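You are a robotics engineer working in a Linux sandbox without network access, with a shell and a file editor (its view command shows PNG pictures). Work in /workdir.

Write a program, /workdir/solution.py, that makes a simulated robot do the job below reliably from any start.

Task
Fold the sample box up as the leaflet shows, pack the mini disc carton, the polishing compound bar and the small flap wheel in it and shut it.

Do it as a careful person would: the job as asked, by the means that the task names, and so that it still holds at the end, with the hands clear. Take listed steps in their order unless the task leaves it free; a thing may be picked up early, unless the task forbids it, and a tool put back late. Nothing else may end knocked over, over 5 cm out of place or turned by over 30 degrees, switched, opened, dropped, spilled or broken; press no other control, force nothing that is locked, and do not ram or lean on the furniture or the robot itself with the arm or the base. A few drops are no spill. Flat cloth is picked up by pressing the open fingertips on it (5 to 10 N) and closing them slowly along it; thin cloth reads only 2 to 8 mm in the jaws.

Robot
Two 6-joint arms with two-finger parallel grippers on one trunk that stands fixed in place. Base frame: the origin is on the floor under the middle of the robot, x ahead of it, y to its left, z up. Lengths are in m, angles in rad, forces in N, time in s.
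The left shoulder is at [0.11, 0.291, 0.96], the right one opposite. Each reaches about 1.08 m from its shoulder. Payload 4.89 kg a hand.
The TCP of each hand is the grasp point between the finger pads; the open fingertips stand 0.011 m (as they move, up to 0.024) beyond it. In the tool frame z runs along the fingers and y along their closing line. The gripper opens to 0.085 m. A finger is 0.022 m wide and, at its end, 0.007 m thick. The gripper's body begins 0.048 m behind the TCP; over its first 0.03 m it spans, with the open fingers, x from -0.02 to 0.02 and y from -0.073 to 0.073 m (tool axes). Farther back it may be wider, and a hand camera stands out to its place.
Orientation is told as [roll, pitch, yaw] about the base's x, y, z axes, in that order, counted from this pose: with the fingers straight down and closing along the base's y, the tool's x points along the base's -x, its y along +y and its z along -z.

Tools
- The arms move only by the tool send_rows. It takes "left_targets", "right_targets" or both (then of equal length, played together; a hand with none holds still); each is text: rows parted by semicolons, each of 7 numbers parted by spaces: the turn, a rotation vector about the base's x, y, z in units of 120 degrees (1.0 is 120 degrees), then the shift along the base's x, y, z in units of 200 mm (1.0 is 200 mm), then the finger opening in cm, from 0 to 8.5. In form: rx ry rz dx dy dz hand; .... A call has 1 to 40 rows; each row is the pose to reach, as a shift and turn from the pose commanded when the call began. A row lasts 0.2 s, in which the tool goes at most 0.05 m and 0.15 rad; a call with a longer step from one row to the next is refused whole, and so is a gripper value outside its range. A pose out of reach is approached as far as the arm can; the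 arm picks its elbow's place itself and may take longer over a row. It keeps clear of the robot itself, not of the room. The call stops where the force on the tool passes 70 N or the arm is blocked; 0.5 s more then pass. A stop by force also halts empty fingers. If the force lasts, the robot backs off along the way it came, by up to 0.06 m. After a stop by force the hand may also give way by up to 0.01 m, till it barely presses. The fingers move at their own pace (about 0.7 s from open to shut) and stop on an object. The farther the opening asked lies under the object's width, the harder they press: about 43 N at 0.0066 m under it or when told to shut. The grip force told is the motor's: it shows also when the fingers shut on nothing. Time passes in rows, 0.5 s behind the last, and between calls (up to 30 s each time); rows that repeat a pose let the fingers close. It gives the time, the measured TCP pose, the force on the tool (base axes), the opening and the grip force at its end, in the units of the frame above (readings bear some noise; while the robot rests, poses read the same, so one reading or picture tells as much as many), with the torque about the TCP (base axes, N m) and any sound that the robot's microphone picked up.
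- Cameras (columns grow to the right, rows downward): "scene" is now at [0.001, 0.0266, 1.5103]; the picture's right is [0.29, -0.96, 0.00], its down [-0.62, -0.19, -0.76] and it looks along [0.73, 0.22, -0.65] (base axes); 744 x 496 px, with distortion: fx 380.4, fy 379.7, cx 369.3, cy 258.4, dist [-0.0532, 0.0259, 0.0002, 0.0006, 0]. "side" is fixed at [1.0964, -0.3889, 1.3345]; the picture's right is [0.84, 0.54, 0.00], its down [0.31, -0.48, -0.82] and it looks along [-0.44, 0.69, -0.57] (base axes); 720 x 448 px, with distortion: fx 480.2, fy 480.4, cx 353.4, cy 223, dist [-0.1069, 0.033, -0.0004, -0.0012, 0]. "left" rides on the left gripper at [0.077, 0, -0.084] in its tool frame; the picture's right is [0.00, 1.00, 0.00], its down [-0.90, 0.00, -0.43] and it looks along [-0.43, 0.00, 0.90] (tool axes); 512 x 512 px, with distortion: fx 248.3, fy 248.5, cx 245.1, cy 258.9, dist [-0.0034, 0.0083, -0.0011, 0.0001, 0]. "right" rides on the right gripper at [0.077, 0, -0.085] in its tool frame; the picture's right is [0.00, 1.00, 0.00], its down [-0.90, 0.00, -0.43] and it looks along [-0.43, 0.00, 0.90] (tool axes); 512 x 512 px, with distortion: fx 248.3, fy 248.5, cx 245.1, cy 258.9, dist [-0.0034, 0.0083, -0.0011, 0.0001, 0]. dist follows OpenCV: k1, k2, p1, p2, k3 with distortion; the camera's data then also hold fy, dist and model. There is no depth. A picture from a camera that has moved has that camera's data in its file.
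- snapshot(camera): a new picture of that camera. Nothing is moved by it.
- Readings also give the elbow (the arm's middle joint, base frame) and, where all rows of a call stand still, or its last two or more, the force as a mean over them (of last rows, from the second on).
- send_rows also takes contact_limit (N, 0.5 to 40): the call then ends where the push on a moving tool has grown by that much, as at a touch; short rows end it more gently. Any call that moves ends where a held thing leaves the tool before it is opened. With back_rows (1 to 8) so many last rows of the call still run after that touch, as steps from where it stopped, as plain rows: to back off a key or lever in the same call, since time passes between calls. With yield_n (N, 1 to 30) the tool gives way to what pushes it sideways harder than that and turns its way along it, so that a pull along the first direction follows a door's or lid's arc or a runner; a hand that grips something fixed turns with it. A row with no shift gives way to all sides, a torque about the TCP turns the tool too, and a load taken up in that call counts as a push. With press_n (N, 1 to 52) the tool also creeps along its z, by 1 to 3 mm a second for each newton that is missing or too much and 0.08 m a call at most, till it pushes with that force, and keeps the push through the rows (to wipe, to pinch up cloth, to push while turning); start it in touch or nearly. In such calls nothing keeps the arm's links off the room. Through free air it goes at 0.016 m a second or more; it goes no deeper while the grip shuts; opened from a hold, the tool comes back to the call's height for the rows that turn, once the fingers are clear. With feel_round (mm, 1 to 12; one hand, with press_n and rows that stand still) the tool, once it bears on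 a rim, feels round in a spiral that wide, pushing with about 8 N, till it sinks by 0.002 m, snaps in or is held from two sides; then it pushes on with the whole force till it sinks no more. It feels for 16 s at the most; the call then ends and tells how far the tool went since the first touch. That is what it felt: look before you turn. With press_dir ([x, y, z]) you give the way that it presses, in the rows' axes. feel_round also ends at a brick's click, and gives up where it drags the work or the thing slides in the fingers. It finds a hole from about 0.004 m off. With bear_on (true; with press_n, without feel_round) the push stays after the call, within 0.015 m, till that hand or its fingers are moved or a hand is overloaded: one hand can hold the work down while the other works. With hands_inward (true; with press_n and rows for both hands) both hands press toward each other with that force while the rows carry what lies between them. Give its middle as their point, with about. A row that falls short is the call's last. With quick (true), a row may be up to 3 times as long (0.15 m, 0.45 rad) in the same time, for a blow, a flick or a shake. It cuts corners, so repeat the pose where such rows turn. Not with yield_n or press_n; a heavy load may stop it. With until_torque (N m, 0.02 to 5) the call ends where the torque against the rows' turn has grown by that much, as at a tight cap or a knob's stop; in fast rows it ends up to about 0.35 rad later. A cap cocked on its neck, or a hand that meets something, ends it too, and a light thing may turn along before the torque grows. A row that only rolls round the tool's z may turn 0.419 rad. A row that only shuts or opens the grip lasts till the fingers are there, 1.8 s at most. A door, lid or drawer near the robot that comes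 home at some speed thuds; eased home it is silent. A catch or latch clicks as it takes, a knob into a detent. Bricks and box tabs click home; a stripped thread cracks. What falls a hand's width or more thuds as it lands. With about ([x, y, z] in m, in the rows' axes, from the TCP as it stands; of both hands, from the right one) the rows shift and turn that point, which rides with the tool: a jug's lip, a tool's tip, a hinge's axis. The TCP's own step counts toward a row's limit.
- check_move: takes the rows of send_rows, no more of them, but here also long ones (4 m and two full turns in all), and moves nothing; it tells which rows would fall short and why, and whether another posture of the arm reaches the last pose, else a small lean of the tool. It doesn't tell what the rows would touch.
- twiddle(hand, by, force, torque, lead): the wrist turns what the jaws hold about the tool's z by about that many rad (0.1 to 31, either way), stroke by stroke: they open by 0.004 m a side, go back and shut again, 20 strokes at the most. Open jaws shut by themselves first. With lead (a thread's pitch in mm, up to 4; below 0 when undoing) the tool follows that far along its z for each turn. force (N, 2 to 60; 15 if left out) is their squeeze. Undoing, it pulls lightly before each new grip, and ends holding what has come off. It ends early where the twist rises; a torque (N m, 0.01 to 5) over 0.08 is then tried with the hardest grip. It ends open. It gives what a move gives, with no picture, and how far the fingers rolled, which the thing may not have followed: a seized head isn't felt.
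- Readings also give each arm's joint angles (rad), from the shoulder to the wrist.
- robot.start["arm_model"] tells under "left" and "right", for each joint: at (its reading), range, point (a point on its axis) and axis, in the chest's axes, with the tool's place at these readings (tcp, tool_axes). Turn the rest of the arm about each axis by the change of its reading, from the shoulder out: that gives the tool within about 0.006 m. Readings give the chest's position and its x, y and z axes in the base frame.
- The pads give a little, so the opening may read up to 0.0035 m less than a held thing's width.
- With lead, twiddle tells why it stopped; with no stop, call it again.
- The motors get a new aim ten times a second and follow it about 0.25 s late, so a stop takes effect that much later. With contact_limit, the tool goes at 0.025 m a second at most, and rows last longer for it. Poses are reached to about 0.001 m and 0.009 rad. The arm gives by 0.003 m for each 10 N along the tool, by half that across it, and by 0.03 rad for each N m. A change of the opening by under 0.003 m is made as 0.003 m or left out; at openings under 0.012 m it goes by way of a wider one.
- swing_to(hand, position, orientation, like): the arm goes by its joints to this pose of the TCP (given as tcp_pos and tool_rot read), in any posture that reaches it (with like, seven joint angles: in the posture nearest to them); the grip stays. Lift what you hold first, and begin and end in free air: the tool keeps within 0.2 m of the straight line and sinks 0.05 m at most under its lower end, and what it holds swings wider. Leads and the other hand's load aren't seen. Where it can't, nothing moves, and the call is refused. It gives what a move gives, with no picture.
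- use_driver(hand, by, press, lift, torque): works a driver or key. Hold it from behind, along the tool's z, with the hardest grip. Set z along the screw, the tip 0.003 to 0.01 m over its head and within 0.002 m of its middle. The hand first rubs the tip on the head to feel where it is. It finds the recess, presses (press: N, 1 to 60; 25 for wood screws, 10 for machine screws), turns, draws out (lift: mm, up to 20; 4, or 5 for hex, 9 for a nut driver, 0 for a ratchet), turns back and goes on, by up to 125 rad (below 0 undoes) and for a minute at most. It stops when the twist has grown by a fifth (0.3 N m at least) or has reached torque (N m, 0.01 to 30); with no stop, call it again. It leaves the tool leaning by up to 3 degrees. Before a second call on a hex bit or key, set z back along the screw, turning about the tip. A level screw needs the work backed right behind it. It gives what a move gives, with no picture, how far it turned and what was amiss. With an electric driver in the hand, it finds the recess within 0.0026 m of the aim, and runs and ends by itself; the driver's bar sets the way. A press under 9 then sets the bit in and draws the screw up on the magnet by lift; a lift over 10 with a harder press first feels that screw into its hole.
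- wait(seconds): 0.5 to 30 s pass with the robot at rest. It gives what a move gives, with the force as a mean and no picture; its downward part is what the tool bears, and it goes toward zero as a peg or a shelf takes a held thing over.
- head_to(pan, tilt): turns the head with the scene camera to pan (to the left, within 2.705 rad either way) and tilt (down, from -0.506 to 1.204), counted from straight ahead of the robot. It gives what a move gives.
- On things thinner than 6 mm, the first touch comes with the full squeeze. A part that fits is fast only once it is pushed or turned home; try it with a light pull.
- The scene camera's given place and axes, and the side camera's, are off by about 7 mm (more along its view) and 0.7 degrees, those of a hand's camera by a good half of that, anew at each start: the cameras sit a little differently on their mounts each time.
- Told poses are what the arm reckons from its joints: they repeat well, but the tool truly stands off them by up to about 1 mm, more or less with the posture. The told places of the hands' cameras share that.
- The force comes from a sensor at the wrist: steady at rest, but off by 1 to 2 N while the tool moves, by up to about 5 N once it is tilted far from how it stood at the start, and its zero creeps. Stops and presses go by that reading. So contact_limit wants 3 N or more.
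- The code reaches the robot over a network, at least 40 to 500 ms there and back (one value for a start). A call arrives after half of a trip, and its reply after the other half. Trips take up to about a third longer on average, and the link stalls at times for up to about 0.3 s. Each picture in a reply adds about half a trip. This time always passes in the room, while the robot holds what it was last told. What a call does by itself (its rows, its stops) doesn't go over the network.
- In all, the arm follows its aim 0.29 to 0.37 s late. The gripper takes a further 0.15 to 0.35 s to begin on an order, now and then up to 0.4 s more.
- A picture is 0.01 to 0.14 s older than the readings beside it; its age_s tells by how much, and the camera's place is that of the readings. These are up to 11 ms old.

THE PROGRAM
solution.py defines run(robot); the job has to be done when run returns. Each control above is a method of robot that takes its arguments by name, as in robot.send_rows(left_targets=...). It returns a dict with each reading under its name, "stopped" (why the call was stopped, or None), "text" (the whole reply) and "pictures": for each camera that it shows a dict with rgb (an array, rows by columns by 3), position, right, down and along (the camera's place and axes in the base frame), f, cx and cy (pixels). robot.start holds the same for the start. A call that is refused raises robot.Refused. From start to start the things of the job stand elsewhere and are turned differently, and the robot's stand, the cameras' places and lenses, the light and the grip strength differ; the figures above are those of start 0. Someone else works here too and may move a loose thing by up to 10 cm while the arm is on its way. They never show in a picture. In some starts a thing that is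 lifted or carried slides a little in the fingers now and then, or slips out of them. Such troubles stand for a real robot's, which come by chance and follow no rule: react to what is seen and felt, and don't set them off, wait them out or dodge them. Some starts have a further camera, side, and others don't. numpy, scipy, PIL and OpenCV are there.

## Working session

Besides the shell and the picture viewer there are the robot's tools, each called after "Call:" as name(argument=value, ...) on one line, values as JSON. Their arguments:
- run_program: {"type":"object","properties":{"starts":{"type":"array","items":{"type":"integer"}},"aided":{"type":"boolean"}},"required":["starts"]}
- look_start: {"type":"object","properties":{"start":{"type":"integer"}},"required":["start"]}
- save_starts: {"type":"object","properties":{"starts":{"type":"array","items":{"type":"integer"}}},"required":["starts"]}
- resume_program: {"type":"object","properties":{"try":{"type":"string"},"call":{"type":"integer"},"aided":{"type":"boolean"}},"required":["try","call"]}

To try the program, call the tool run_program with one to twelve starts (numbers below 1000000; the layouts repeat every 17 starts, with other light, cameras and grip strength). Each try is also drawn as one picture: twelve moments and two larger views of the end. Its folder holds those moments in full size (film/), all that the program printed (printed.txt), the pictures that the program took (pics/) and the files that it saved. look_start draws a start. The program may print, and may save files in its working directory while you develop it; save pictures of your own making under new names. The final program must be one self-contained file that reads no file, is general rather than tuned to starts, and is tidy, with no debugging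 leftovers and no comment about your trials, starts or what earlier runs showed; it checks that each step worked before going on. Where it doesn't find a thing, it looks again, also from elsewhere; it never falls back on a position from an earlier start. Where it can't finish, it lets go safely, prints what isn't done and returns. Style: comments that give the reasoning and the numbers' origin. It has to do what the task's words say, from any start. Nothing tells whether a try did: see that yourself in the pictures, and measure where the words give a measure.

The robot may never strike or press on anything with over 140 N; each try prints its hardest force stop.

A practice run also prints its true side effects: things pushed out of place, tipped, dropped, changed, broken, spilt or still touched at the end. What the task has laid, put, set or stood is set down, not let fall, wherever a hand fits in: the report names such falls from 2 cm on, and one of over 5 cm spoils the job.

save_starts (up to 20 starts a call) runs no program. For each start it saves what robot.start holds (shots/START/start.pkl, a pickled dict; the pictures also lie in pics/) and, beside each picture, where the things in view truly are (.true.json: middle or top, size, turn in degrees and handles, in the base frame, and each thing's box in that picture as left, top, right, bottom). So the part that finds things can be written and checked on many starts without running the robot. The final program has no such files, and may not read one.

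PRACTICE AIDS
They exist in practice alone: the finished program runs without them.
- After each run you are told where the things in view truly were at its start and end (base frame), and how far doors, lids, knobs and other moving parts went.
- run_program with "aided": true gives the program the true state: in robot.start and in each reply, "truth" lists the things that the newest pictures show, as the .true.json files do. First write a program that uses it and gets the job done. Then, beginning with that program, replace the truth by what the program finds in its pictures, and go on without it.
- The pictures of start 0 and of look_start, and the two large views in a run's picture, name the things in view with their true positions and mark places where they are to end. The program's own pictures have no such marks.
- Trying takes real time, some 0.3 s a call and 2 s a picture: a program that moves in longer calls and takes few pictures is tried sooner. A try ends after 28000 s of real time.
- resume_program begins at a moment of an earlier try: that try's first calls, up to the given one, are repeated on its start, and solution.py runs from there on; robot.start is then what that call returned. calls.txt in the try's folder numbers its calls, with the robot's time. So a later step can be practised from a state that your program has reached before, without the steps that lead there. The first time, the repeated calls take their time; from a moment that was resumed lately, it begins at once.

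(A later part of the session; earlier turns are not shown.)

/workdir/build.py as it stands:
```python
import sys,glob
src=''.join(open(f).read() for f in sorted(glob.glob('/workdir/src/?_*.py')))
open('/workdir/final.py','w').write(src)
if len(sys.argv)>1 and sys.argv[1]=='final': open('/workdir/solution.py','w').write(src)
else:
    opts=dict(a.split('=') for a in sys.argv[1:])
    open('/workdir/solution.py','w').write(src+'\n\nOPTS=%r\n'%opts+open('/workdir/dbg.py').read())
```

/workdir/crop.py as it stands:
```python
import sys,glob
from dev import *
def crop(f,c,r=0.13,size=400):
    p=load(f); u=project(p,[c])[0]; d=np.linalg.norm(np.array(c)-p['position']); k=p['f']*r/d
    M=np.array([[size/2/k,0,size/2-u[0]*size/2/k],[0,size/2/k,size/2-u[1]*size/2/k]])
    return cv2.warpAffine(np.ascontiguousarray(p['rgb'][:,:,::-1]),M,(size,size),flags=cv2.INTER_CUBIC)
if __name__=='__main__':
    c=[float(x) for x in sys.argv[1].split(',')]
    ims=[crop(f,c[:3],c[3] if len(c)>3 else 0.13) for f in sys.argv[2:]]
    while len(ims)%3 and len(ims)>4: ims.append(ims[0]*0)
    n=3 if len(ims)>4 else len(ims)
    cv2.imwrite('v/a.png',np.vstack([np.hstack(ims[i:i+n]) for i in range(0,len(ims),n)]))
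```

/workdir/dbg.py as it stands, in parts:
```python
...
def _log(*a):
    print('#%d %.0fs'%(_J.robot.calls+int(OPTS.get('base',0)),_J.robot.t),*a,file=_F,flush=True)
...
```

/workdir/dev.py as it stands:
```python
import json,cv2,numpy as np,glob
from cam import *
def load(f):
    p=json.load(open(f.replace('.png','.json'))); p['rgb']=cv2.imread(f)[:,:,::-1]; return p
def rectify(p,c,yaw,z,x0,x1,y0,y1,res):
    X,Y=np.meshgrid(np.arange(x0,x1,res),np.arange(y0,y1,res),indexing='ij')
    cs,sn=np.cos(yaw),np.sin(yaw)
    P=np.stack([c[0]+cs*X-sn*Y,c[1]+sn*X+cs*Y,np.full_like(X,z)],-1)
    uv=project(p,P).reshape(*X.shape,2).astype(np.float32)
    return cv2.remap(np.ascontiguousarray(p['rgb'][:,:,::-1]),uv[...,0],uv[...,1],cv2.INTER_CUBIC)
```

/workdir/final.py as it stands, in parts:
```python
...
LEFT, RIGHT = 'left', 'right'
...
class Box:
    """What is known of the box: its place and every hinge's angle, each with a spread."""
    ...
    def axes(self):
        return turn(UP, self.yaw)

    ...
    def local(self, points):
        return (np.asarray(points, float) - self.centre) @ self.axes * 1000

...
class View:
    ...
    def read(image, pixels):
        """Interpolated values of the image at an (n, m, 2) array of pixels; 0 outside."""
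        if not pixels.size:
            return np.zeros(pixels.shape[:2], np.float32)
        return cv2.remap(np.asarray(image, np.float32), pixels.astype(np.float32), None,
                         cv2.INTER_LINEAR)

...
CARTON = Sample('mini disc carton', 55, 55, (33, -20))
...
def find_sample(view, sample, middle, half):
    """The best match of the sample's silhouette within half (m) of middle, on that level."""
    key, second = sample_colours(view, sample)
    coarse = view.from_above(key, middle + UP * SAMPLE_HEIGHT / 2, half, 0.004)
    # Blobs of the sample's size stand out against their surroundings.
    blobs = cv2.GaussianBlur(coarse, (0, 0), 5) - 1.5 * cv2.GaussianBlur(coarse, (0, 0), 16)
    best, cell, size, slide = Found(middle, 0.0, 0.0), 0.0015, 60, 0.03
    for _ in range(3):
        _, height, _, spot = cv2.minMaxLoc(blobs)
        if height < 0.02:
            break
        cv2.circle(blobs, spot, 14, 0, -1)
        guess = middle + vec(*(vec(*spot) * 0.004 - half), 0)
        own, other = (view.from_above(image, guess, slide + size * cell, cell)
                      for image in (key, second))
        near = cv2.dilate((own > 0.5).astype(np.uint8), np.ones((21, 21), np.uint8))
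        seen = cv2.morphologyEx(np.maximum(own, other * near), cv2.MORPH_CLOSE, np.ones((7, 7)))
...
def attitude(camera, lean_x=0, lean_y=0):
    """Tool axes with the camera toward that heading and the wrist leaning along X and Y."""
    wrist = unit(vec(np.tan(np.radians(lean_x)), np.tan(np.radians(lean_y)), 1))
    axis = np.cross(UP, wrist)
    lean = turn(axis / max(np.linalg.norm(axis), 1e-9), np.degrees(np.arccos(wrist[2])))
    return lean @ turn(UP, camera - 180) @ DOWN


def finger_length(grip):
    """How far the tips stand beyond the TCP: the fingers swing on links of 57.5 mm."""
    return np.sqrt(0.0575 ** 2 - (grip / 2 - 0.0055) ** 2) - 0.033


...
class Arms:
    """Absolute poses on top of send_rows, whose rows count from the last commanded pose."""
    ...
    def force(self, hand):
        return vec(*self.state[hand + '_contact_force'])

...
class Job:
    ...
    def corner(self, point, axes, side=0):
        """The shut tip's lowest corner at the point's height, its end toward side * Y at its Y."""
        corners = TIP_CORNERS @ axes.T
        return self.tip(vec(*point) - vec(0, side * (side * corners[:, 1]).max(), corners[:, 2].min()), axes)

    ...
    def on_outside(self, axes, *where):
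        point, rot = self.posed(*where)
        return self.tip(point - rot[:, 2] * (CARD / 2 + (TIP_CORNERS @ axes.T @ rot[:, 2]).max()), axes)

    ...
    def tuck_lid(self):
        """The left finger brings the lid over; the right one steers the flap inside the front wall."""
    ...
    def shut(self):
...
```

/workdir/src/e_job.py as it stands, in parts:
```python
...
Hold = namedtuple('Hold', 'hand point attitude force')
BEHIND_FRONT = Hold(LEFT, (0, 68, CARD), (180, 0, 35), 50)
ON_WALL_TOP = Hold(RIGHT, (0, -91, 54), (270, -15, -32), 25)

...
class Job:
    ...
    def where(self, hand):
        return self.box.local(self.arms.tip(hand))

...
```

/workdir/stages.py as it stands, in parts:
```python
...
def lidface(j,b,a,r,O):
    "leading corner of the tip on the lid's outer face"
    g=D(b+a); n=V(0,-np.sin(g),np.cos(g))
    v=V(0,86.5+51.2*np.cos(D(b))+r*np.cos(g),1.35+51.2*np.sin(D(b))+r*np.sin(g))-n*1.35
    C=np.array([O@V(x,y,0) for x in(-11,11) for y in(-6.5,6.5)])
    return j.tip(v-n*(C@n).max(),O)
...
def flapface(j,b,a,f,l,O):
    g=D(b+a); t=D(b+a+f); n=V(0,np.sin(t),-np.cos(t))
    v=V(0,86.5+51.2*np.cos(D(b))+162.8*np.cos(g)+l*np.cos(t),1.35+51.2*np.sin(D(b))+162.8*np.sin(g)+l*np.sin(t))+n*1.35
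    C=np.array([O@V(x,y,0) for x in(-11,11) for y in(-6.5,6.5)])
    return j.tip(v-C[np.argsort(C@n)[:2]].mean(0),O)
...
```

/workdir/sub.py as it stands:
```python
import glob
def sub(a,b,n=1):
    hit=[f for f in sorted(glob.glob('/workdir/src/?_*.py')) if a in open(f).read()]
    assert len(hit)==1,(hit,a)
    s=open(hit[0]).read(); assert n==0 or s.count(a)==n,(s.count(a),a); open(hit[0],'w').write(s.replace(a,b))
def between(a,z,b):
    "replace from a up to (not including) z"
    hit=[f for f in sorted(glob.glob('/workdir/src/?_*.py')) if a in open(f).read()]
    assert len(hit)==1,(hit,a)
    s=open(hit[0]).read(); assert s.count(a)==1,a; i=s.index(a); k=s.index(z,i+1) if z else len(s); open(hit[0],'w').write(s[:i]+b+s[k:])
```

```bash
cd /workdir && grep -n "^def " stages.py | tail -12; python3 - <<'E'
import re
s=open('/workdir/stages.py').read()
parts=re.split(r'\n(?=def )',s)
last={}
for p in parts:
    m=re.match(r'def (\w+)',p)
    if m: last[m.group(1)]=p
print(list(last))
for k in last:
    if k in('tuck','lid','lidlift','pinch','lid2','lidup','close'): print(last[k])
E
sed -n '/STEP 7/,$p' runs/054_start2/log.txt | cut -c1-165; tail -45 runs/054_start13/calls.txt | cut -c1-110 | head -5
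```

```text
102:def shut(j):
113:def flappose(j,b,a,f,g):
117:def shut(j):
131:def lidface(j,b,a,r,O):
137:def shut(j):
153:def nwing(j,flap=124):
161:def holdfront(j,n=25):
165:def flapface(j,b,a,f,l,O):
170:def raise_lid(j,f=73):
180:def tuck(j,f=73):
192:def tuck(j,f=70):
206:def tuck(j,f=70):
['place', 'sides', 'ears', 'front', 'tuck', 'wings', 'nwing', 'holdfront', 'lidpt', 'shut', 'flappose', 'lidface', 'flapface', 'raise_lid']
def tuck(j,f=70):
    O=orient(270,-15,-20); h=Rr; OL=orient(90,0,35)
    j.go(L,lidface(j,90,59,80,OL),lidface(j,90,60,50,OL),step=0.01); j.rep(L,'L')
    j.go(h,(j.p[h]+j.B@V(0,-0.003,0.016),),(j.p[h]+j.B@V(0,-0.025,0.02),),step=0.01); j.sync(h)
    j.go(h,j.corner((0,-115,110),O,1),step=0.02)
    j.go(L,lidface(j,90,71,50,OL),step=0.003); j.rep(L,'L')
    j.go(h,flapface(j,90,68,f-14,22,O),step=0.02)
    for a,f in((68,85),(69,95),(70,102),(76,103),(80,101)):
        j.play({h:j.path(h,[flapface(j,90,a-1,f,24-(a-68)*0.6,O)],0.003),L:j.path(L,[lidface(j,90,a+3,50,OL)],0.0015)}); j.rep(h,str((a,f)))
    j.go(h,(j.p[h]+j.B@V(0,-0.012,0.004),),step=0.004); j.go(h,j.tip((0,-100,110),O),j.tip((0,-62,100),O)); j.rep(L,'off')
    j.go(L,lidface(j,90,93,50,OL),step=0.002); j.rep(L,'shut')
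    j.go(h,lidface(j,90,91.5,148,O),step=0.004,contact_limit=15); j.rep(h,'shut')
    j.go(L,j.tip((0,130,100),OL)); j.last=j.r.wait(seconds=15); j.rep(h,'dwell')
    for a in(90,89,87,84,80):
        j.go(h,lidface(j,90,a,148,O),step=0.002); j.rep(h,str(a))
    j.standby(L,Rr); j.look(); j.rep(h,'end'); j.last=j.r.wait(seconds=20); j.look(); j.rep(h,'end')

#354 749s == STEP 7 shut
#356 752s look right ->   err [1.0, 1.4, -0.8] 0.1 y-3.0 |  
#358 756s touch right -> -0.007  err [1.0, 1.4, -0.8] 0.1 y-3.0 |  
#359 759s hold r(0, -91) ->  z-9.6 err [1.0, 1.1, -0.8] 0.1 y-3.0 |  
#364 773s   dwell [[-1.0, 2.0, 3.0], [-2.0, -1.0, 23.0]] err [0.6, 0.6, -0.8] 0.0 y-2.9 | lid=13
#367 778s raise_lid ->   err [0.6, 0.6, -0.8] 0.0 y-2.9 |  
#387 824s   dwell [[-1.0, 0.0, -1.0], [-2.0, 1.0, 11.0]] err [-0.6, -0.1, -0.8] 0.3 y-3.2 | bw=88 lid=91 flap=-9
#391 831s tuck_lid ->   err [-0.8, -0.2, -0.8] 0.4 y-3.3 | bw=49 lid=54 flap=12 
#393 834s measure right lid -> 90  err [0.9, -1.0, -0.8] -0.5 y-3.1 |  
#394 840s END err [0.7, -1.0, -0.8] -0.4 y-3.2 | bw=49 lid=54 flap=12 ns=90 nbe=89 nw=97 fbe=88 fw=98
384 797.5 s send_rows
385 797.7 s snapshot
386 800.2 s send_rows
387 800.3 s snapshot
388 803.5 s send_rows
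```

View /workdir/runs/054_start13/film.png

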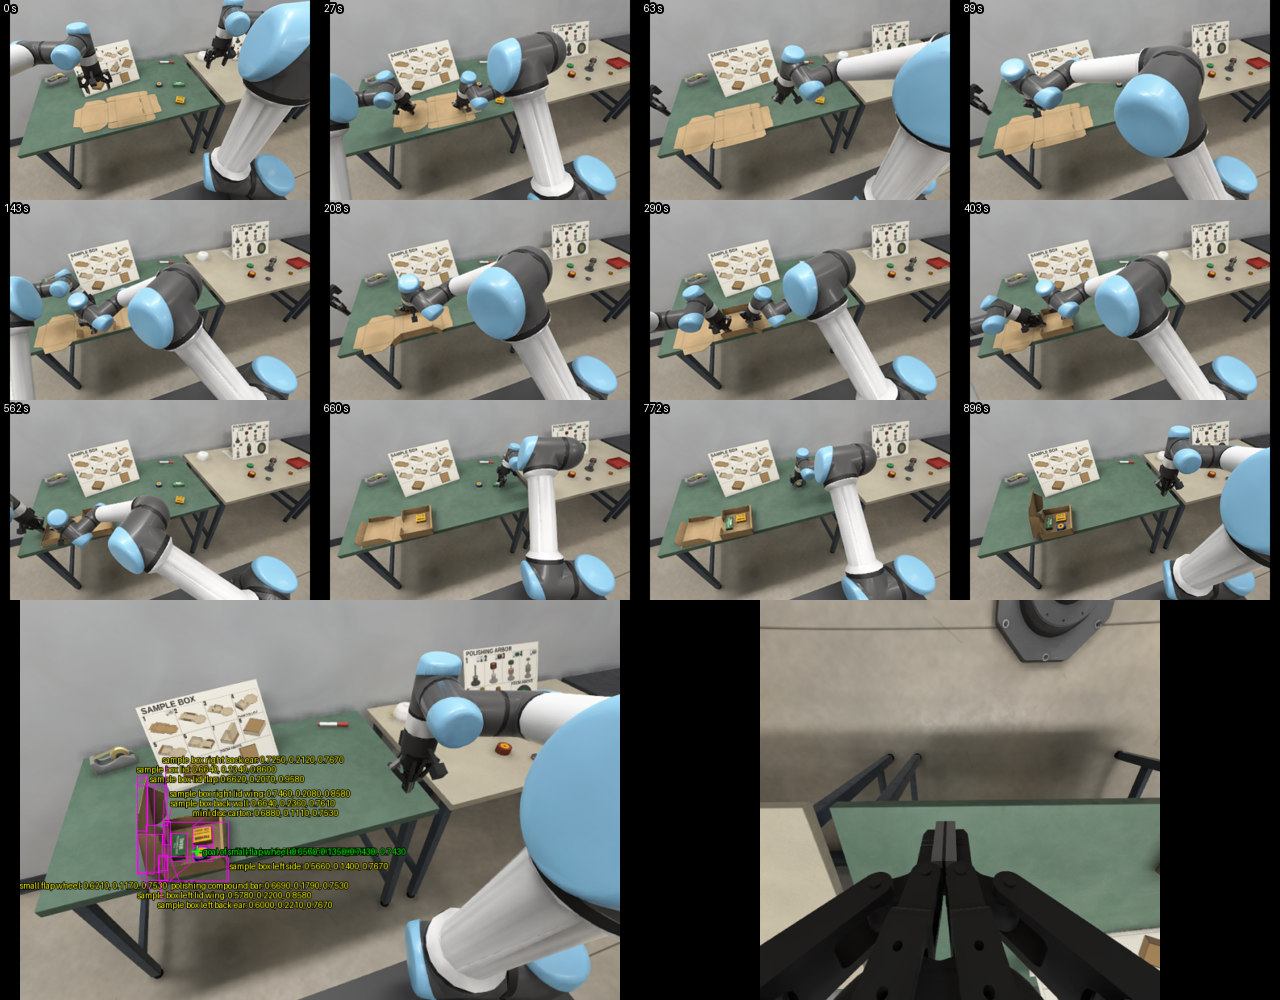

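```bash
cd /workdir && sed -n '131,136p;161,179p' stages.py; grep -n "def lidpt" -A8 stages.py; cat runs/048_start*/printed.txt | cut -c1-170 | tail -28; grep -n "def orient" -A8 fold.py; grep -n "def corner" -A8 fold.py
```

```text
def lidface(j,b,a,r,O):
    "leading corner of the tip on the lid's outer face"
    g=D(b+a); n=V(0,-np.sin(g),np.cos(g))
    v=V(0,86.5+51.2*np.cos(D(b))+r*np.cos(g),1.35+51.2*np.sin(D(b))+r*np.sin(g))-n*1.35
    C=np.array([O@V(x,y,0) for x in(-11,11) for y in(-6.5,6.5)])
    return j.tip(v-n*(C@n).max(),O)
def holdfront(j,n=25):
    O=orient(270,-15,-32); h=Rr
    j.go(h,j.corner((0,-81,130),O,1),j.corner((0,-81,62),O,1)); j.go(h,j.corner((0,-81,40),O,1),contact_limit=5,step=0.002)
    j.press(h,n,V(0,0,-1),10,bear_on=True); j.rep(h,'holdfront %s'%j.where(h).round(1))
def flapface(j,b,a,f,l,O):
    g=D(b+a); t=D(b+a+f); n=V(0,np.sin(t),-np.cos(t))
    v=V(0,86.5+51.2*np.cos(D(b))+162.8*np.cos(g)+l*np.cos(t),1.35+51.2*np.sin(D(b))+162.8*np.sin(g)+l*np.sin(t))+n*1.35
    C=np.array([O@V(x,y,0) for x in(-11,11) for y in(-6.5,6.5)])
    return j.tip(v-C[np.argsort(C@n)[:2]].mean(0),O)
def raise_lid(j,f=73):
    holdfront(j); j.locate(); h=L
    p=flappose(j,0,0,f,0.04)
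    j.go(h,(p[0]+V(0,0,0.1),p[1],0.04),(p[0]-p[1][:,2]*0.04,),p,step=0.03); j.go(h,flappose(j,0,0,f,0)); j.rep(h,'pinch %s'%j.last['left_grip_width'])
    j.go(h,*[flappose(j,b,min(b*2,8),f,0) for b in range(5,61,5)],step=0.03); j.last=j.r.wait(seconds=3); j.rep(h,'raised')
    j.go(h,*[flappose(j,b,8*(b-20)/40,f,0) for b in range(55,19,-5)],step=0.03)
    p=flappose(j,20,0,f,0.03); j.go(h,p); j.go(h,(p[0]-p[1][:,2]*0.06,)); j.rep(h,'rest')
    O=orient(90,0,35)
    j.go(h,j.tip((0,360,150),O),j.tip((0,350,12),O),j.tip((0,285,9),O),step=0.03)
    j.go(h,*[lidface(j,b,min(b/3,16),145,O) for b in range(10,91,10)],*[lidface(j,90,a,145-(a-16)*0.7,O) for a in(30,45,55,60)],step=0.02); j.rep(h,'up'); j.snap('side')
99:def lidpt(j,b,a,r=140):
100-    g=D(b+a); v=V(0,86.5+51.2*np.cos(D(b))+r*np.cos(g)+14.4*np.sin(g),1.35+51.2*np.sin(D(b))+r*np.sin(g)-14.4*np.cos(g))
101-    return j.ball(v,orient(180,0,np.interp(b+a,[60,120],[35,10])))
102-def shut(j):
103-    holdfront(j); j.locate(); h=L
104-    j.lift(h,(0,86.5),(0,1),215.5,orient(90),push=12,to=45,n=12,shrink=5,half=11); j.rep(h,'rest')
105-    j.go(h,j.ball((0,335,100),orient(180,0,35)),j.ball((0,330,25),orient(180,0,35)),lidpt(j,8,6),step=0.02)
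106-    j.go(h,*[lidpt(j,b,14) for b in range(10,91,10)],step=0.02); j.rep(h,'up')
107-    for a in(30,45,55,62,68,72,76,80,84,88,92):
#2 L e [0.2 0.3 0.2] F [ 1.7 -2.6  5.2] [0.671, 0.112]  -4.0 bw=90 lid=59 lf=70 
#5 L e [ 0.4  0.2 -0.3] F [ 1.9 -1.1  4.6] [0.671, 0.111]  -4.0 bw=90 lid=70 lf=70 
#7 (68, 85) e [ 0.3 -0.5 -0. ] F [-0.4 -2.7  1.8] [0.671, 0.111]  -4.0 bw=90 lid=71 lf=76 
#8 (69, 95) e [ 0.3 -1.1  1.2] F [ 0.2 -3.9  1.8] [0.671, 0.111]  -4.0 bw=89 lid=72 lf=88 
#9 (70, 102) e [ 0.4 -1.4  0.7] F [ 0.3 -4.9  1.6] [0.671, 0.111]  -3.0 bw=88 lid=74 lf=94 
#10 (76, 103) e [ 0.4 -0.9  0.4] F [ 1.4 -4.7  1.5] [0.672, 0.111]  -4.0 bw=88 lid=79 lf=98 
#11 (80, 101) e [ 0.6 -0.7  0. ] F [-0.1 -3.4  1.7] [0.672, 0.111]  -4.0 bw=89 lid=82 lf=98 
#13 off e [ 0.4 -0.1 -0.7] F [ 1.3 -1.6  4.1] [0.671, 0.111]  -4.0 bw=89 lid=85 lf=93 
#14 shut e [ 0.1 -0.1  0.2] F [ 1.6 -1.1  7.7] [0.671, 0.111]  -4.0 bw=90 lid=92 lf=88 
#15 shut e [-0.6 -0.4  0. ] F [ 0.  -0.3  1.1] [0.671, 0.111]  -4.0 bw=90 lid=92 lf=88 
#17 dwell e [-0.1 -0.1  0.2] F [-0.1 -0.3  1.1] [0.671, 0.112]  -3.0 bw=88 lid=94 lf=85 
#18 90 e [ 0.3 -0.2  0.2] F [ 0.6 -0.5  0.5] [0.671, 0.112]  -3.0 bw=88 lid=94 lf=85 
#19 89 e [ 0.1 -0.5  0. ] F [ 0.2 -0.6  0.4] [0.671, 0.112]  -3.0 bw=88 lid=94 lf=85 
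#20 87 e [ 0.3 -0.4  0. ] F [ 0.2 -0.7  0.3] [0.671, 0.112]  -3.0 bw=88 lid=94 lf=85 
#21 84 e [-0.3 -0.2  0. ] F [ 0.3 -0.2  0.6] [0.671, 0.112]  -3.0 bw=88 lid=94 lf=85 
#22 80 e [ 0.4 -0.3 -0.4] F [ 0.4 -0.5  0.5] [0.671, 0.112]  -3.0 bw=88 lid=94 lf=85 
#26 end e [-0.1  0.3 -0.2] F [ 0.4 -0.3  0.7] [0.671, 0.112]  -3.0 bw=88 lid=94 lf=85 
#28 end e [-0.1  0.6 -0.1] F [ 0.1 -0.3  0.4] [0.671, 0.112]  -3.0 bw=88 lid=94 lf=85 
5:def orient(cam,lx=0,ly=0):
6-    up=np.array([np.tan(D(lx)),np.tan(D(ly)),1.]); up/=np.linalg.norm(up)
7-    ax=np.cross([0,0,1.],up); s=np.linalg.norm(ax)
8-    T=Rot.from_rotvec(ax/s*np.arcsin(s)).as_matrix() if s>1e-9 else np.eye(3)
9-    return T@rz(D(cam-180))@R0
10-def V(*a): return np.array(a,float)
11-class Job(Bot):
12-    def __init__(s,robot):
13-        super().__init__(robot); s.verbose=True
29:    def corner(s,v,O,side):
30-        C=np.array([O@V(a,b,0) for a in(-11,11) for b in(-6.5,6.5)])
31-        return s.tip(V(*v)-V(0,side*(side*C[:,1]).max(),C[:,2].min()),O)
32-    def ball(s,v,O): return s.tip(v,O,back=12.5)
33-    def where(s,h):
34-        return s.B.T@(s.p[h]+s.R[h][:,2]*reach(s.g[h])-s.c)*1000
35-    def rep(s,h,tag):
36-        print('#%d'%getattr(s,'calls',0),tag,'e',np.round(s.B.T@(np.array(s.last[h+'_tcp_pos'])-s.p[h])*1000,1),'F',np.round(s.B.T@s.last[h+'_contact_force'],1),short(s.last).replace(' yaw',' ').replace(', 0.741]',']').replace(' tilt 0',''),[l for l in s.last['text'].split('\n') if 'sound' in l or 'heard' in l or 'click' in l] or '')
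37-    def up(s,h,z=150):
```

```bash
cd /workdir && cat > t3.py <<'E'
from final import *
import stages
from fold import orient
j=Job.__new__(Job); j.box=Box((0,0,0),0)
class O:
    def tip(s,v,O_,*a,**k): return np.round(v,1)
o=O(); before=attitude(270,-15,-20); behind=attitude(90,0,35)
T=lambda p:np.round((p.place+p.axes[:,2]*finger_length(0))*1000,1)
print(stages.flapface(o,90,68,56,22,before),T(j.on_outside(before,'flap',28,90,68,56)))
for (al,a,f) in((30, 68, 85), (29, 69, 95), (29, 70, 102), (25, 76, 103), (22.5, 80, 101)):
    print(stages.flapface(o,90,a-1,f,24-(a-68)*0.6,before),T(j.on_outside(before,'flap',al,90,a-1,f)))
for a in(60,71,93): print(stages.lidface(o,90,a,50,behind),T(j.on_outside(behind,'lid',50,90,a)))
print(T(j.corner((0,-81,54),attitude(270,-15,-32),1)))
E
python3 t3.py; grep -c . runs/054_start13/calls.txt; ls runs/054_start13/film
```

```text
[  0.5 -93.8  98.7] [  0.  -90.8 102.5]
[  0.5 -86.2  92. ] [  0.  -86.1  94.3]
[  0.5 -82.9  87.9] [  0.  -83.4  89. ]
[  0.5 -80.8  84.9] [  0.  -81.4  84.1]
[  0.5 -83.1  71.9] [  0.  -83.5  70.1]
[  0.5 -85.   63.2] [  0.  -85.3  61.1]
[ 0.  44.4 79.5] [ 0.  44.4 79.5]
[ 0.  40.7 73. ] [ 0.  40.7 73. ]
[ 0.  36.1 58. ] [ 0.  36.1 58. ]
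[  0.  -90.8  61.1]
428
00_0s.png
01_27s.png
02_63s.png
03_89s.png
04_143s.png
05_208s.png
06_290s.png
07_403s.png
08_562s.png
09_660s.png
10_772s.png
11_896s.png
```

```bash
cd /workdir && cat > exp.py <<'E'
def trace(j,cam='side'):
    mv=Arms.move
    def move(s,paths,*a,**k):
        r=mv(s,paths,*a,**k)
        T=j.robot.truth
        if not all(n in T for n in('sample box lid','sample box lid flap','sample box back wall')): j.robot.snapshot(camera=cam); T=j.robot.truth
        g=lambda n:T.get('sample box '+n,{}).get('now',np.nan)
        _log(' '.join('%s%s F%s'%(h[0],j.where(h).round(0)[1:],(s.force(h)@j.box.axes).round(0)[1:]) for h in paths),'b%.0f a%.0f f%.0f w%.0f/%.0f'%(g('back wall'),g('lid'),g('lid flap'),g('left lid wing'),g('right lid wing')),'dY%.1f'%j.box.local(T['sample box']['centre'])[1] if 'sample box' in T else '')
        return r
    Arms.move=move
def shut1(j):
    j.seen={CARTON:None}; trace(j); j.shut()
E
python3 - <<'E'
from sub import *
sub("ON_WALL_TOP = Hold(RIGHT, (0, -91, 54)","ON_WALL_TOP = Hold(RIGHT, (0, -91, 45)")
sub("        for _ in range(3):\n            self.tuck_lid()","        for _ in range(1):\n            self.tuck_lid()")
E
python3 build.py load=054_start13 first=7 last=7 base=388 exp=shut1
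```

```text
(no output)
```

Call:
resume_program(try="054_start13", call=388, aided=true)

```text
start 13: the program ran to its end; ended at 897 s after 74 calls; force stops 0; side effects: none; picture: runs/055_start13/film.png
truly, at the start (base frame, m): sample box middle [0.73, -0.069, 0.741], turned -3.0 degrees; mini disc carton middle [0.683, -0.404, 0.75], turned 58.0 degrees; sample box inside top [0.73, -0.067, 0.743], turned -3.0 degrees; polishing compound bar middle [0.845, -0.463, 0.75], turned -105.0 degrees; small flap wheel middle [0.89, -0.325, 0.75], turned -159.0 degrees; sample box left back ear middle [0.619, 0.048, 0.741], turned to 0.0 degrees (shut 90.0, open 0.0); sample box left lid wing middle [0.635, 0.159, 0.741], turned to 0.0 degrees (shut 90.0, open 0.0); sample box back wall middle [0.736, 0.043, 0.741], turned to -0.0 degrees (shut 90.0, open 0.0); sample box lid middle [0.741, 0.15, 0.741], turned to 0.0 degrees (shut 90.0, open 0.0); sample box left side middle [0.613, -0.063, 0.741], turned to 0.0 degrees (shut 90.0, open 0.0); sample box right back ear middle [0.853, 0.037, 0.741], turned to 0.0 degrees (shut 90.0, open 0.0); sample box lid flap middle [0.747, 0.252, 0.741], turned to 0.0 degrees (shut 90.0, open 0.0); sample box right lid wing middle [0.848, 0.148, 0.741], turned to 0.0 degrees (shut 90.0, open 0.0); sample box left front ear middle [0.608, -0.176, 0.741], turned to -0.0 degrees (shut 90.0, open 0.0); sample box right side middle [0.847, -0.075, 0.741], turned to 0.0 degrees (shut 90.0, open 0.0); sample box front wall middle [0.725, -0.181, 0.741], turned to -0.0 degrees (shut 90.0, open 0.0)
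truly, at the end (base frame, m): sample box middle [0.656, 0.134, 0.741], turned -4.0 degrees; mini disc carton middle [0.688, 0.111, 0.753], turned 87.0 degrees; sample box inside top [0.657, 0.136, 0.743], turned -4.0 degrees; polishing compound bar middle [0.669, 0.18, 0.753], turned 176.0 degrees; small flap wheel middle [0.621, 0.117, 0.753], turned -163.0 degrees; sample box lid flap middle [0.662, 0.207, 0.959], turned to -2.1 degrees (shut 90.0, open 0.0); sample box left lid wing middle [0.577, 0.218, 0.857], turned to 96.8 degrees (shut 90.0, open 0.0); sample box lid middle [0.663, 0.232, 0.859], turned to 55.2 degrees (shut 90.0, open 0.0); sample box left side middle [0.565, 0.14, 0.767], turned to 90.3 degrees (shut 90.0, open 0.0); sample box wall top middle [0.651, 0.051, 0.793], turned to 90.1 degrees (shut 90.0, open 0.0); sample box left front ear middle [0.589, 0.055, 0.767], turned to 89.6 degrees (shut 90.0, open 0.0); sample box inner wall middle [0.651, 0.054, 0.767], turned to 89.1 degrees (shut 90.0, open 0.0); sample box front wall middle [0.65, 0.047, 0.767], turned to 89.4 degrees (shut 90.0, open 0.0); sample box left back ear middle [0.6, 0.222, 0.767], turned to 88.7 degrees (shut 90.0, open 0.0); sample box right lid wing middle [0.746, 0.207, 0.857], turned to 99.2 degrees (shut 90.0, open 0.0); sample box right front ear middle [0.713, 0.046, 0.767], turned to 89.6 degrees (shut 90.0, open 0.0)
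truly, parts that move: sample box left back ear turns from 90 (shut) to 0 (open) degrees: 0 at the start, -70 to 155 on the way, 88.7 at the end; sample box left lid wing turns from 90 (shut) to 0 (open) degrees: 0 at the start, -0.3 to 163.1 on the way, 96.8 at the end; sample box back wall turns from 90 (shut) to 0 (open) degrees: -0 at the start, -0.3 to 90.5 on the way, 49.7 at the end; sample box lid turns from 90 (shut) to 0 (open) degrees: 0 at the start, -1 to 92.4 on the way, 55.2 at the end; sample box left side turns from 90 (shut) to 0 (open) degrees: 0 at the start, -1.6 to 158.3 on the way, 90.3 at the end; sample box right back ear turns from 90 (shut) to 0 (open) degrees: 0 at the start, -65.9 to 151.5 on the way, 88.8 at the end; sample box lid flap turns from 90 (shut) to 0 (open) degrees: 0 at the start, -31.1 to 117.9 on the way, -2.1 at the end; sample box right lid wing turns from 90 (shut) to 0 (open) degrees: 0 at the start, 0 to 167 on the way, 99.2 at the end
```

```bash
cd /workdir; cut -c1-130 runs/055_start13/log.txt | grep -v "^#[0-9]* [0-9]*s \(look\|touch\)"
```

```text
#390 806s r[-91. 147.] F[-1.  0.] bnan anan fnan wnan/nan dY-1.3
#393 809s r[-91.  62.] F[-1.  1.] bnan anan fnan wnan/nan dY0.4
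#395 812s r[-91.  52.] F[-1.  2.] bnan anan fnan wnan/nan dY0.4
#397 814s r[-91.  52.] F[-3. 25.] bnan anan fnan wnan/nan dY0.5
#397 814s hold r(0, -91) ->  z-1.3 err [-0.1, -0.5, -0.7] -0.2 y-3.8 |  
#399 818s l[324.  62.] F[-1.  1.] bnan anan fnan wnan/nan dY0.5
#401 819s l[306.  16.] F[-1.  1.] bnan anan fnan wnan/nan dY0.5
#403 821s l[305.  14.] F[2. 1.] bnan anan fnan wnan/nan dY0.5
#405 825s l[163. 206.] F[ 3. -0.] bnan anan fnan wnan/nan dY1.5
#406 828s   dwell [[-1.0, 3.0, -0.0], [-2.0, -2.0, 24.0]] err [-0.0, -1.0, -0.7] -0.4 y-3.5 | lid=13
#408 831s l[288.  88.] F[1. 2.] bnan anan fnan wnan/nan dY0.5
#410 834s l[288.  89.] F[-0.  0.] bnan anan fnan wnan/nan dY0.5
#412 835s l[289. 139.] F[-0. -0.] bnan anan fnan wnan/nan dY0.5
#412 835s raise_lid ->   err [-0.5, -0.8, -0.7] 0.1 y-4.1 |  
#414 839s l[360. 150.] F[-2.  2.] bnan anan fnan wnan/nan dY1.5
#416 842s l[285.   9.] F[-2.  2.] bnan anan fnan wnan/nan dY1.5
#418 848s l[-11. 112.] F[-1.  3.] bnan anan fnan wnan/nan dY1.5
#420 851s l[44. 80.] F[-2.  4.] bnan anan fnan wnan/nan dY1.5
#422 853s r[-115.   71.] F[-0.  1.] bnan anan fnan wnan/nan dY1.5
#424 855s r[-126.  115.] F[-0. -0.] bnan anan fnan wnan/nan dY1.5
#426 856s l[41. 73.] F[-1.  4.] bnan anan fnan wnan/nan dY1.5
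#428 858s r[-91. 103.] F[-1.  1.] bnan anan fnan wnan/nan dY0.5
#430 860s r[-86.  94.] F[-1.  1.] l[41. 73.] F[-1.  4.] bnan anan fnan wnan/nan dY0.5
#432 861s r[-83.  89.] F[-2.  2.] l[40. 72.] F[-0.  3.] bnan anan fnan wnan/nan dY1.5
#434 862s r[-81.  84.] F[-4.  2.] l[40. 72.] F[-1.  4.] bnan anan fnan wnan/nan dY1.5
#436 864s r[-84.  70.] F[-6. 10.] l[39. 68.] F[2. 9.] bnan anan fnan wnan/nan dY1.5
#438 866s r[-85.  61.] F[-10.  16.] l[38. 65.] F[ 3. 15.] bnan anan fnan wnan/nan dY1.5
#440 868s r[-97.  65.] F[-0.  0.] bnan anan fnan wnan/nan dY1.5
#442 869s r[-100.  110.] F[-1.  0.] bnan anan fnan wnan/nan dY1.5
#444 871s l[36. 58.] F[-2. 16.] bnan anan fnan wnan/nan dY2.5
#446 873s r[-61.  67.] F[0. 3.] bnan anan fnan wnan/nan dY2.5
#448 875s r[-62.  55.] F[ 2. 10.] bnan anan fnan wnan/nan dY1.5
#450 877s l[130. 100.] F[-2.  1.] bnan anan fnan wnan/nan dY1.5
#451 886s   dwell [[1.0, -2.0, 1.0], [-0.0, 3.0, 9.0]] err [-0.5, -1.7, -0.7] -0.1 y-3.8 | bw=88 lid=92 flap=-31
#453 888s r[-61.  67.] F[-0.  0.] bnan anan fnan wnan/nan dY1.5
#455 889s l[130. 140.] F[-2.  1.] bnan anan fnan wnan/nan dY1.5
#457 891s r[-61. 140.] F[-0. -0.] bnan anan fnan wnan/nan dY1.5
#459 894s l[270. 200.] F[-1.  0.] r[-250.  200.] F[-0.  0.] bnan anan fnan wnan/nan dY1.5
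#459 894s tuck_lid ->   err [-0.4, -1.5, -0.7] 0.0 y-4.0 | bw=50 lid=55 flap=-2 nbe=89 
#461 897s r[-20. 170.] F[-2.  0.] bnan anan fnan wnan/nan dY1.5
#462 897s measure right lid -> 90  err [0.3, 0.8, -0.7] -0.3 y-3.9 |  
#462 897s END err [0.3, 0.8, -0.7] -0.3 y-3.9 | A=89 B=90 C=89 lid=55 flap=-2 ns=90 nfe=90 nbe=89 nw=97 ffe=90 fw=99
```

```bash
cd /workdir && ls runs/055_start13/pics/*side.png | tail -34 | tr '\n' ' '; python3 crop.py 0.655,0.08,0.82,0.12 $(ls runs/055_start13/pics/*side.png | tail -22 | head -9)
```

```text
runs/055_start13/pics/445_side.png runs/055_start13/pics/447_side.png runs/055_start13/pics/450_side.png runs/055_start13/pics/452_side.png runs/055_start13/pics/454_side.png runs/055_start13/pics/456_side.png runs/055_start13/pics/458_side.png runs/055_start13/pics/461_side.png runs/055_start13/pics/463_side.png runs/055_start13/pics/465_side.png runs/055_start13/pics/467_side.png runs/055_start13/pics/469_side.png runs/055_start13/pics/471_side.png runs/055_start13/pics/473_side.png runs/055_start13/pics/475_side.png runs/055_start13/pics/477_side.png runs/055_start13/pics/479_side.png runs/055_start13/pics/482_side.png runs/055_start13/pics/484_side.png runs/055_start13/pics/486_side.png runs/055_start13/pics/488_side.png runs/055_start13/pics/490_side.png runs/055_start13/pics/492_side.png runs/055_start13/pics/494_side.png runs/055_start13/pics/496_side.png runs/055_start13/pics/498_side.png runs/055_start13/pics/500_side.png runs/055_start13/pics/502_side.png runs/055_start13/pics/504_side.png runs/055_start13/pics/507_side.png runs/055_start13/pics/509_side.png runs/055_start13/pics/511_side.png runs/055_start13/pics/513_side.png runs/055_start13/pics/515_side.png 
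```

View /workdir/v/a.png

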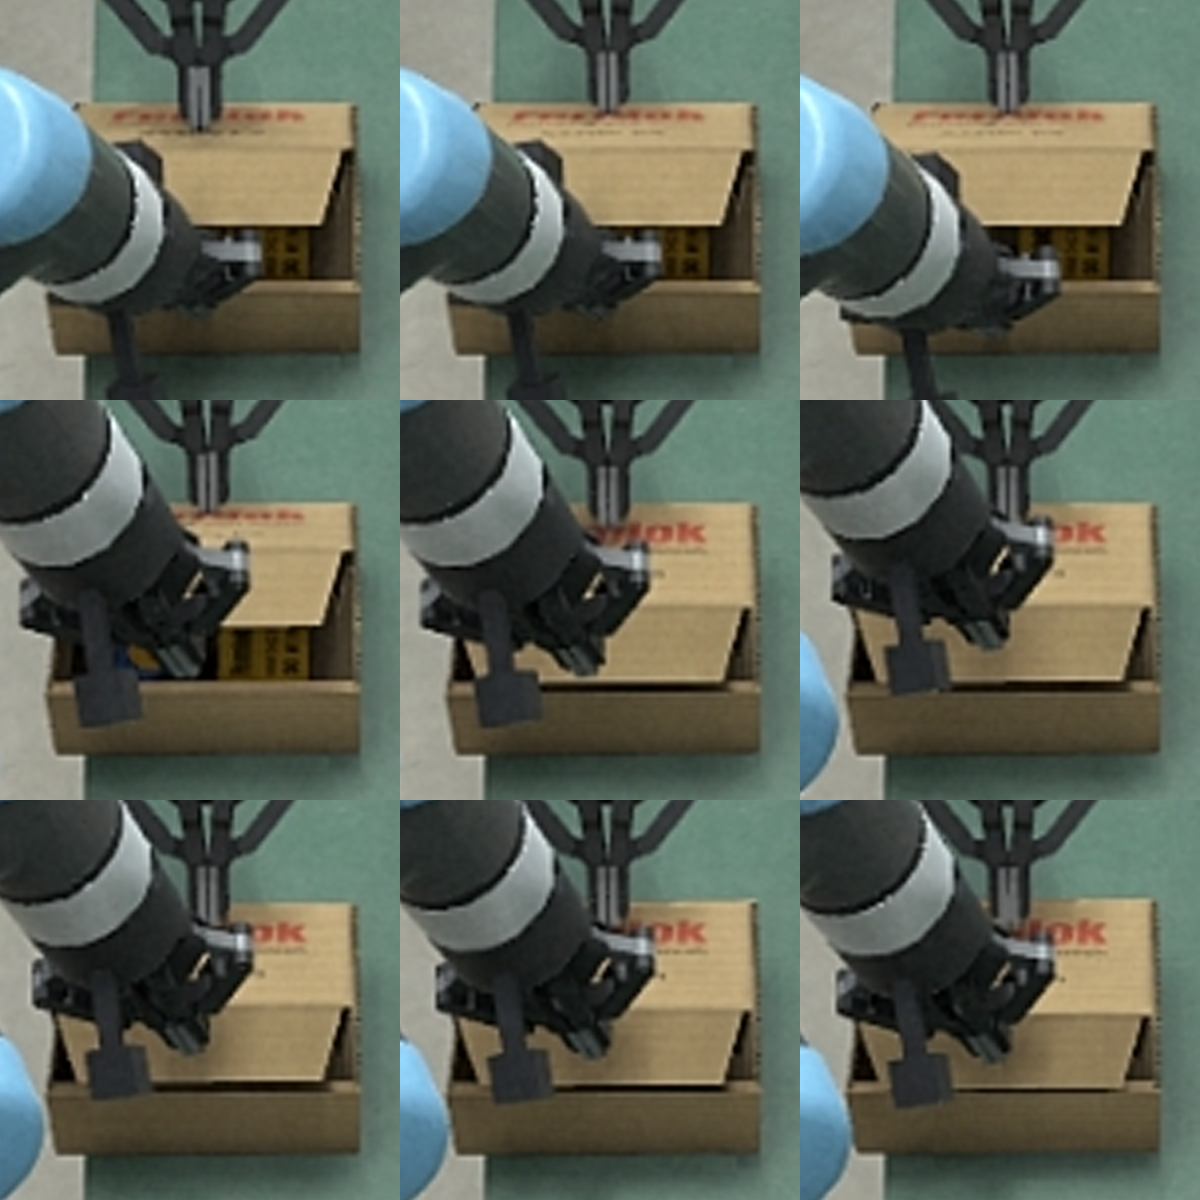

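```bash
cd /workdir && sed -i "s/for n in('sample box lid','sample box lid flap','sample box back wall')/for n in('lid','lid flap','back wall')/; s/T.get('sample box '+n,{})/T.get(n,{})/" exp.py && python3 build.py load=054_start13 first=7 last=7 base=388 exp=shut1
```

```text
(no output)
```

Call:
resume_program(try="054_start13", call=388, aided=true)

```text
start 13: the program ran to its end; ended at 894 s after 45 calls; force stops 1, the hardest at 74 N; side effects: none; picture: runs/056_start13/film.png
truly, at the start (base frame, m): sample box middle [0.73, -0.069, 0.741], turned -3.0 degrees; mini disc carton middle [0.683, -0.404, 0.75], turned 58.0 degrees; sample box inside top [0.73, -0.067, 0.743], turned -3.0 degrees; polishing compound bar middle [0.845, -0.463, 0.75], turned -105.0 degrees; small flap wheel middle [0.89, -0.325, 0.75], turned -159.0 degrees; sample box left back ear middle [0.619, 0.048, 0.741], turned to 0.0 degrees (shut 90.0, open 0.0); sample box left lid wing middle [0.635, 0.159, 0.741], turned to 0.0 degrees (shut 90.0, open 0.0); sample box back wall middle [0.736, 0.043, 0.741], turned to -0.0 degrees (shut 90.0, open 0.0); sample box lid middle [0.741, 0.15, 0.741], turned to 0.0 degrees (shut 90.0, open 0.0); sample box left side middle [0.613, -0.063, 0.741], turned to 0.0 degrees (shut 90.0, open 0.0); sample box right back ear middle [0.853, 0.037, 0.741], turned to 0.0 degrees (shut 90.0, open 0.0); sample box lid flap middle [0.747, 0.252, 0.741], turned to 0.0 degrees (shut 90.0, open 0.0); sample box right lid wing middle [0.848, 0.148, 0.741], turned to 0.0 degrees (shut 90.0, open 0.0); sample box left front ear middle [0.608, -0.176, 0.741], turned to -0.0 degrees (shut 90.0, open 0.0); sample box right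 side middle [0.847, -0.075, 0.741], turned to 0.0 degrees (shut 90.0, open 0.0); sample box front wall middle [0.725, -0.181, 0.741], turned to -0.0 degrees (shut 90.0, open 0.0)
truly, at the end (base frame, m): sample box middle [0.66, 0.142, 0.742], turned -4.0 degrees; mini disc carton middle [0.692, 0.119, 0.753], turned 87.0 degrees; sample box inside top [0.661, 0.143, 0.743], turned -4.0 degrees; polishing compound bar middle [0.673, 0.188, 0.753], turned 176.0 degrees; small flap wheel middle [0.625, 0.125, 0.753], turned -163.0 degrees; sample box left lid wing middle [0.582, 0.243, 0.863], turned to 95.7 degrees (shut 90.0, open 0.0); sample box lid flap middle [0.667, 0.234, 0.952], turned to 58.7 degrees (shut 90.0, open 0.0); sample box wall top middle [0.655, 0.058, 0.792], turned to 95.0 degrees (shut 90.0, open 0.0); sample box left side middle [0.569, 0.148, 0.767], turned to 90.3 degrees (shut 90.0, open 0.0); sample box lid middle [0.669, 0.257, 0.861], turned to 46.1 degrees (shut 90.0, open 0.0); sample box inner wall middle [0.655, 0.062, 0.767], turned to 84.2 degrees (shut 90.0, open 0.0); sample box front wall middle [0.654, 0.055, 0.767], turned to 89.5 degrees (shut 90.0, open 0.0); sample box left back ear middle [0.604, 0.229, 0.767], turned to 89.2 degrees (shut 90.0, open 0.0); sample box right lid wing middle [0.751, 0.232, 0.863], turned to 98.2 degrees (shut 90.0, open 0.0); sample box back wall middle [0.668, 0.245, 0.76], turned to 47.5 degrees (shut 90.0, open 0.0); sample box right side middle [0.752, 0.135, 0.767], turned to 90.3 degrees (shut 90.0, open 0.0)
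truly, parts that move: sample box left back ear turns from 90 (shut) to 0 (open) degrees: 0 at the start, 0 to 91.1 on the way, 89.2 at the end; sample box left lid wing turns from 90 (shut) to 0 (open) degrees: 0 at the start, 0 to 97.3 on the way, 95.7 at the end; sample box back wall turns from 90 (shut) to 0 (open) degrees: -0 at the start, -0 to 90.5 on the way, 47.5 at the end; sample box lid turns from 90 (shut) to 0 (open) degrees: 0 at the start, -0.9 to 79.6 on the way, 46.1 at the end; sample box left side turns from 90 (shut) to 0 (open) degrees: 0 at the start, 0 to 90.4 on the way, 90.3 at the end; sample box right back ear turns from 90 (shut) to 0 (open) degrees: 0 at the start, 0 to 90.1 on the way, 88.9 at the end; sample box lid flap turns from 90 (shut) to 0 (open) degrees: 0 at the start, 0 to 89 on the way, 58.7 at the end; sample box right lid wing turns from 90 (shut) to 0 (open) degrees: 0 at the start, 0 to 99.5 on the way, 98.2 at the end
```

```bash
cd /workdir; cut -c1-130 runs/056_start13/log.txt | grep -v "^#[0-9]* [0-9]*s \(look\|touch\)" | sed -n 6,34p
```

```text
#396 817s l[324.  62.] F[-1.  2.] bnan a-0 f69 w97/100 dY0.5
#397 818s l[306.  16.] F[-1.  1.] b-0 a-0 f69 w97/100 dY0.5
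#399 820s l[305.  14.] F[2. 1.] bnan a0 f69 w97/100 dY0.5
#400 824s l[163. 206.] F[ 2. -0.] b56 a13 f67 w97/100 dY1.5
#401 827s   dwell [[-1.0, 2.0, -1.0], [-2.0, -2.0, 24.0]] err [-0.0, -1.1, -0.7] -0.4 y-3.5 | bw=57 lid=12
#403 830s l[288.  88.] F[2. 1.] bnan a-1 f69 w97/100 dY0.5
#404 832s l[288.  89.] F[-0.  0.] b21 a-1 f69 w97/100 dY0.5
#406 834s l[289. 139.] F[-0. -0.] bnan a-1 f69 w97/100 dY1.5
#406 834s raise_lid ->   err [-0.5, -1.1, -0.7] 0.1 y-4.1 |  
#408 838s l[360. 150.] F[-2.  1.] bnan a-1 f69 w97/100 dY1.5
#409 840s l[285.   9.] F[-1.  1.] b21 a-1 f69 w97/100 dY1.5
#410 847s l[-11. 112.] F[-2.  3.] b90 a60 f69 w97/100 dY1.5
#411 849s l[44. 80.] F[-2.  4.] b90 a59 f69 w97/99 dY1.5
#412 851s r[-115.   71.] F[-0.  0.] b90 a60 f69 w97/99 dY1.5
#413 852s r[-126.  115.] F[-1.  0.] b90 a60 f69 w97/99 dY1.5
#414 854s l[41. 73.] F[-1.  4.] b90 a71 f69 w97/99 dY0.5
#415 855s r[-91. 103.] F[-1.  1.] b90 a71 f69 w97/99 dY0.5
#416 857s r[-86.  94.] F[-1.  1.] l[41. 73.] F[-1.  4.] b90 a71 f69 w97/99 dY0.5
#417 858s r[-83.  89.] F[-4.  1.] l[40. 72.] F[1. 4.] b89 a73 f80 w97/99 dY0.5
#418 859s r[-81.  84.] F[-4.  2.] l[40. 72.] F[1. 4.] b87 a77 f84 w97/99 dY0.5
#419 861s r[-84.  70.] F[-7.  9.] l[39. 68.] F[ 4. 12.] b87 a78 f86 w97/99 dY0.5
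#420 862s r[-85.  61.] F[-8.  9.] l[38. 65.] F[ 4. 19.] b88 a76 f89 w97/99 dY0.5
#421 864s r[-97.  65.] F[0. 1.] b90 a75 f88 w97/99 dY0.5
#422 865s r[-100.  110.] F[-0.  0.] b90 a75 f88 w97/99 dY0.5
#423 867s l[36. 58.] F[ 1. 36.] b90 a74 f88 w97/99 dY0.5
#424 868s r[-61.  67.] F[-22.  53.] b86 a79 f82 w97/99 dY0.6
#425 870s STOP stopped in row 6 (right hand): the force on the tool passed its limit at 74 N (the readings are from after the stop
#425 870s r[-65.  96.] F[-5.  9.] b86 a79 f82 w97/99 dY1.7
#426 871s l[130. 100.] F[-2.  1.] b86 a79 f82 w97/99 dY1.7
```

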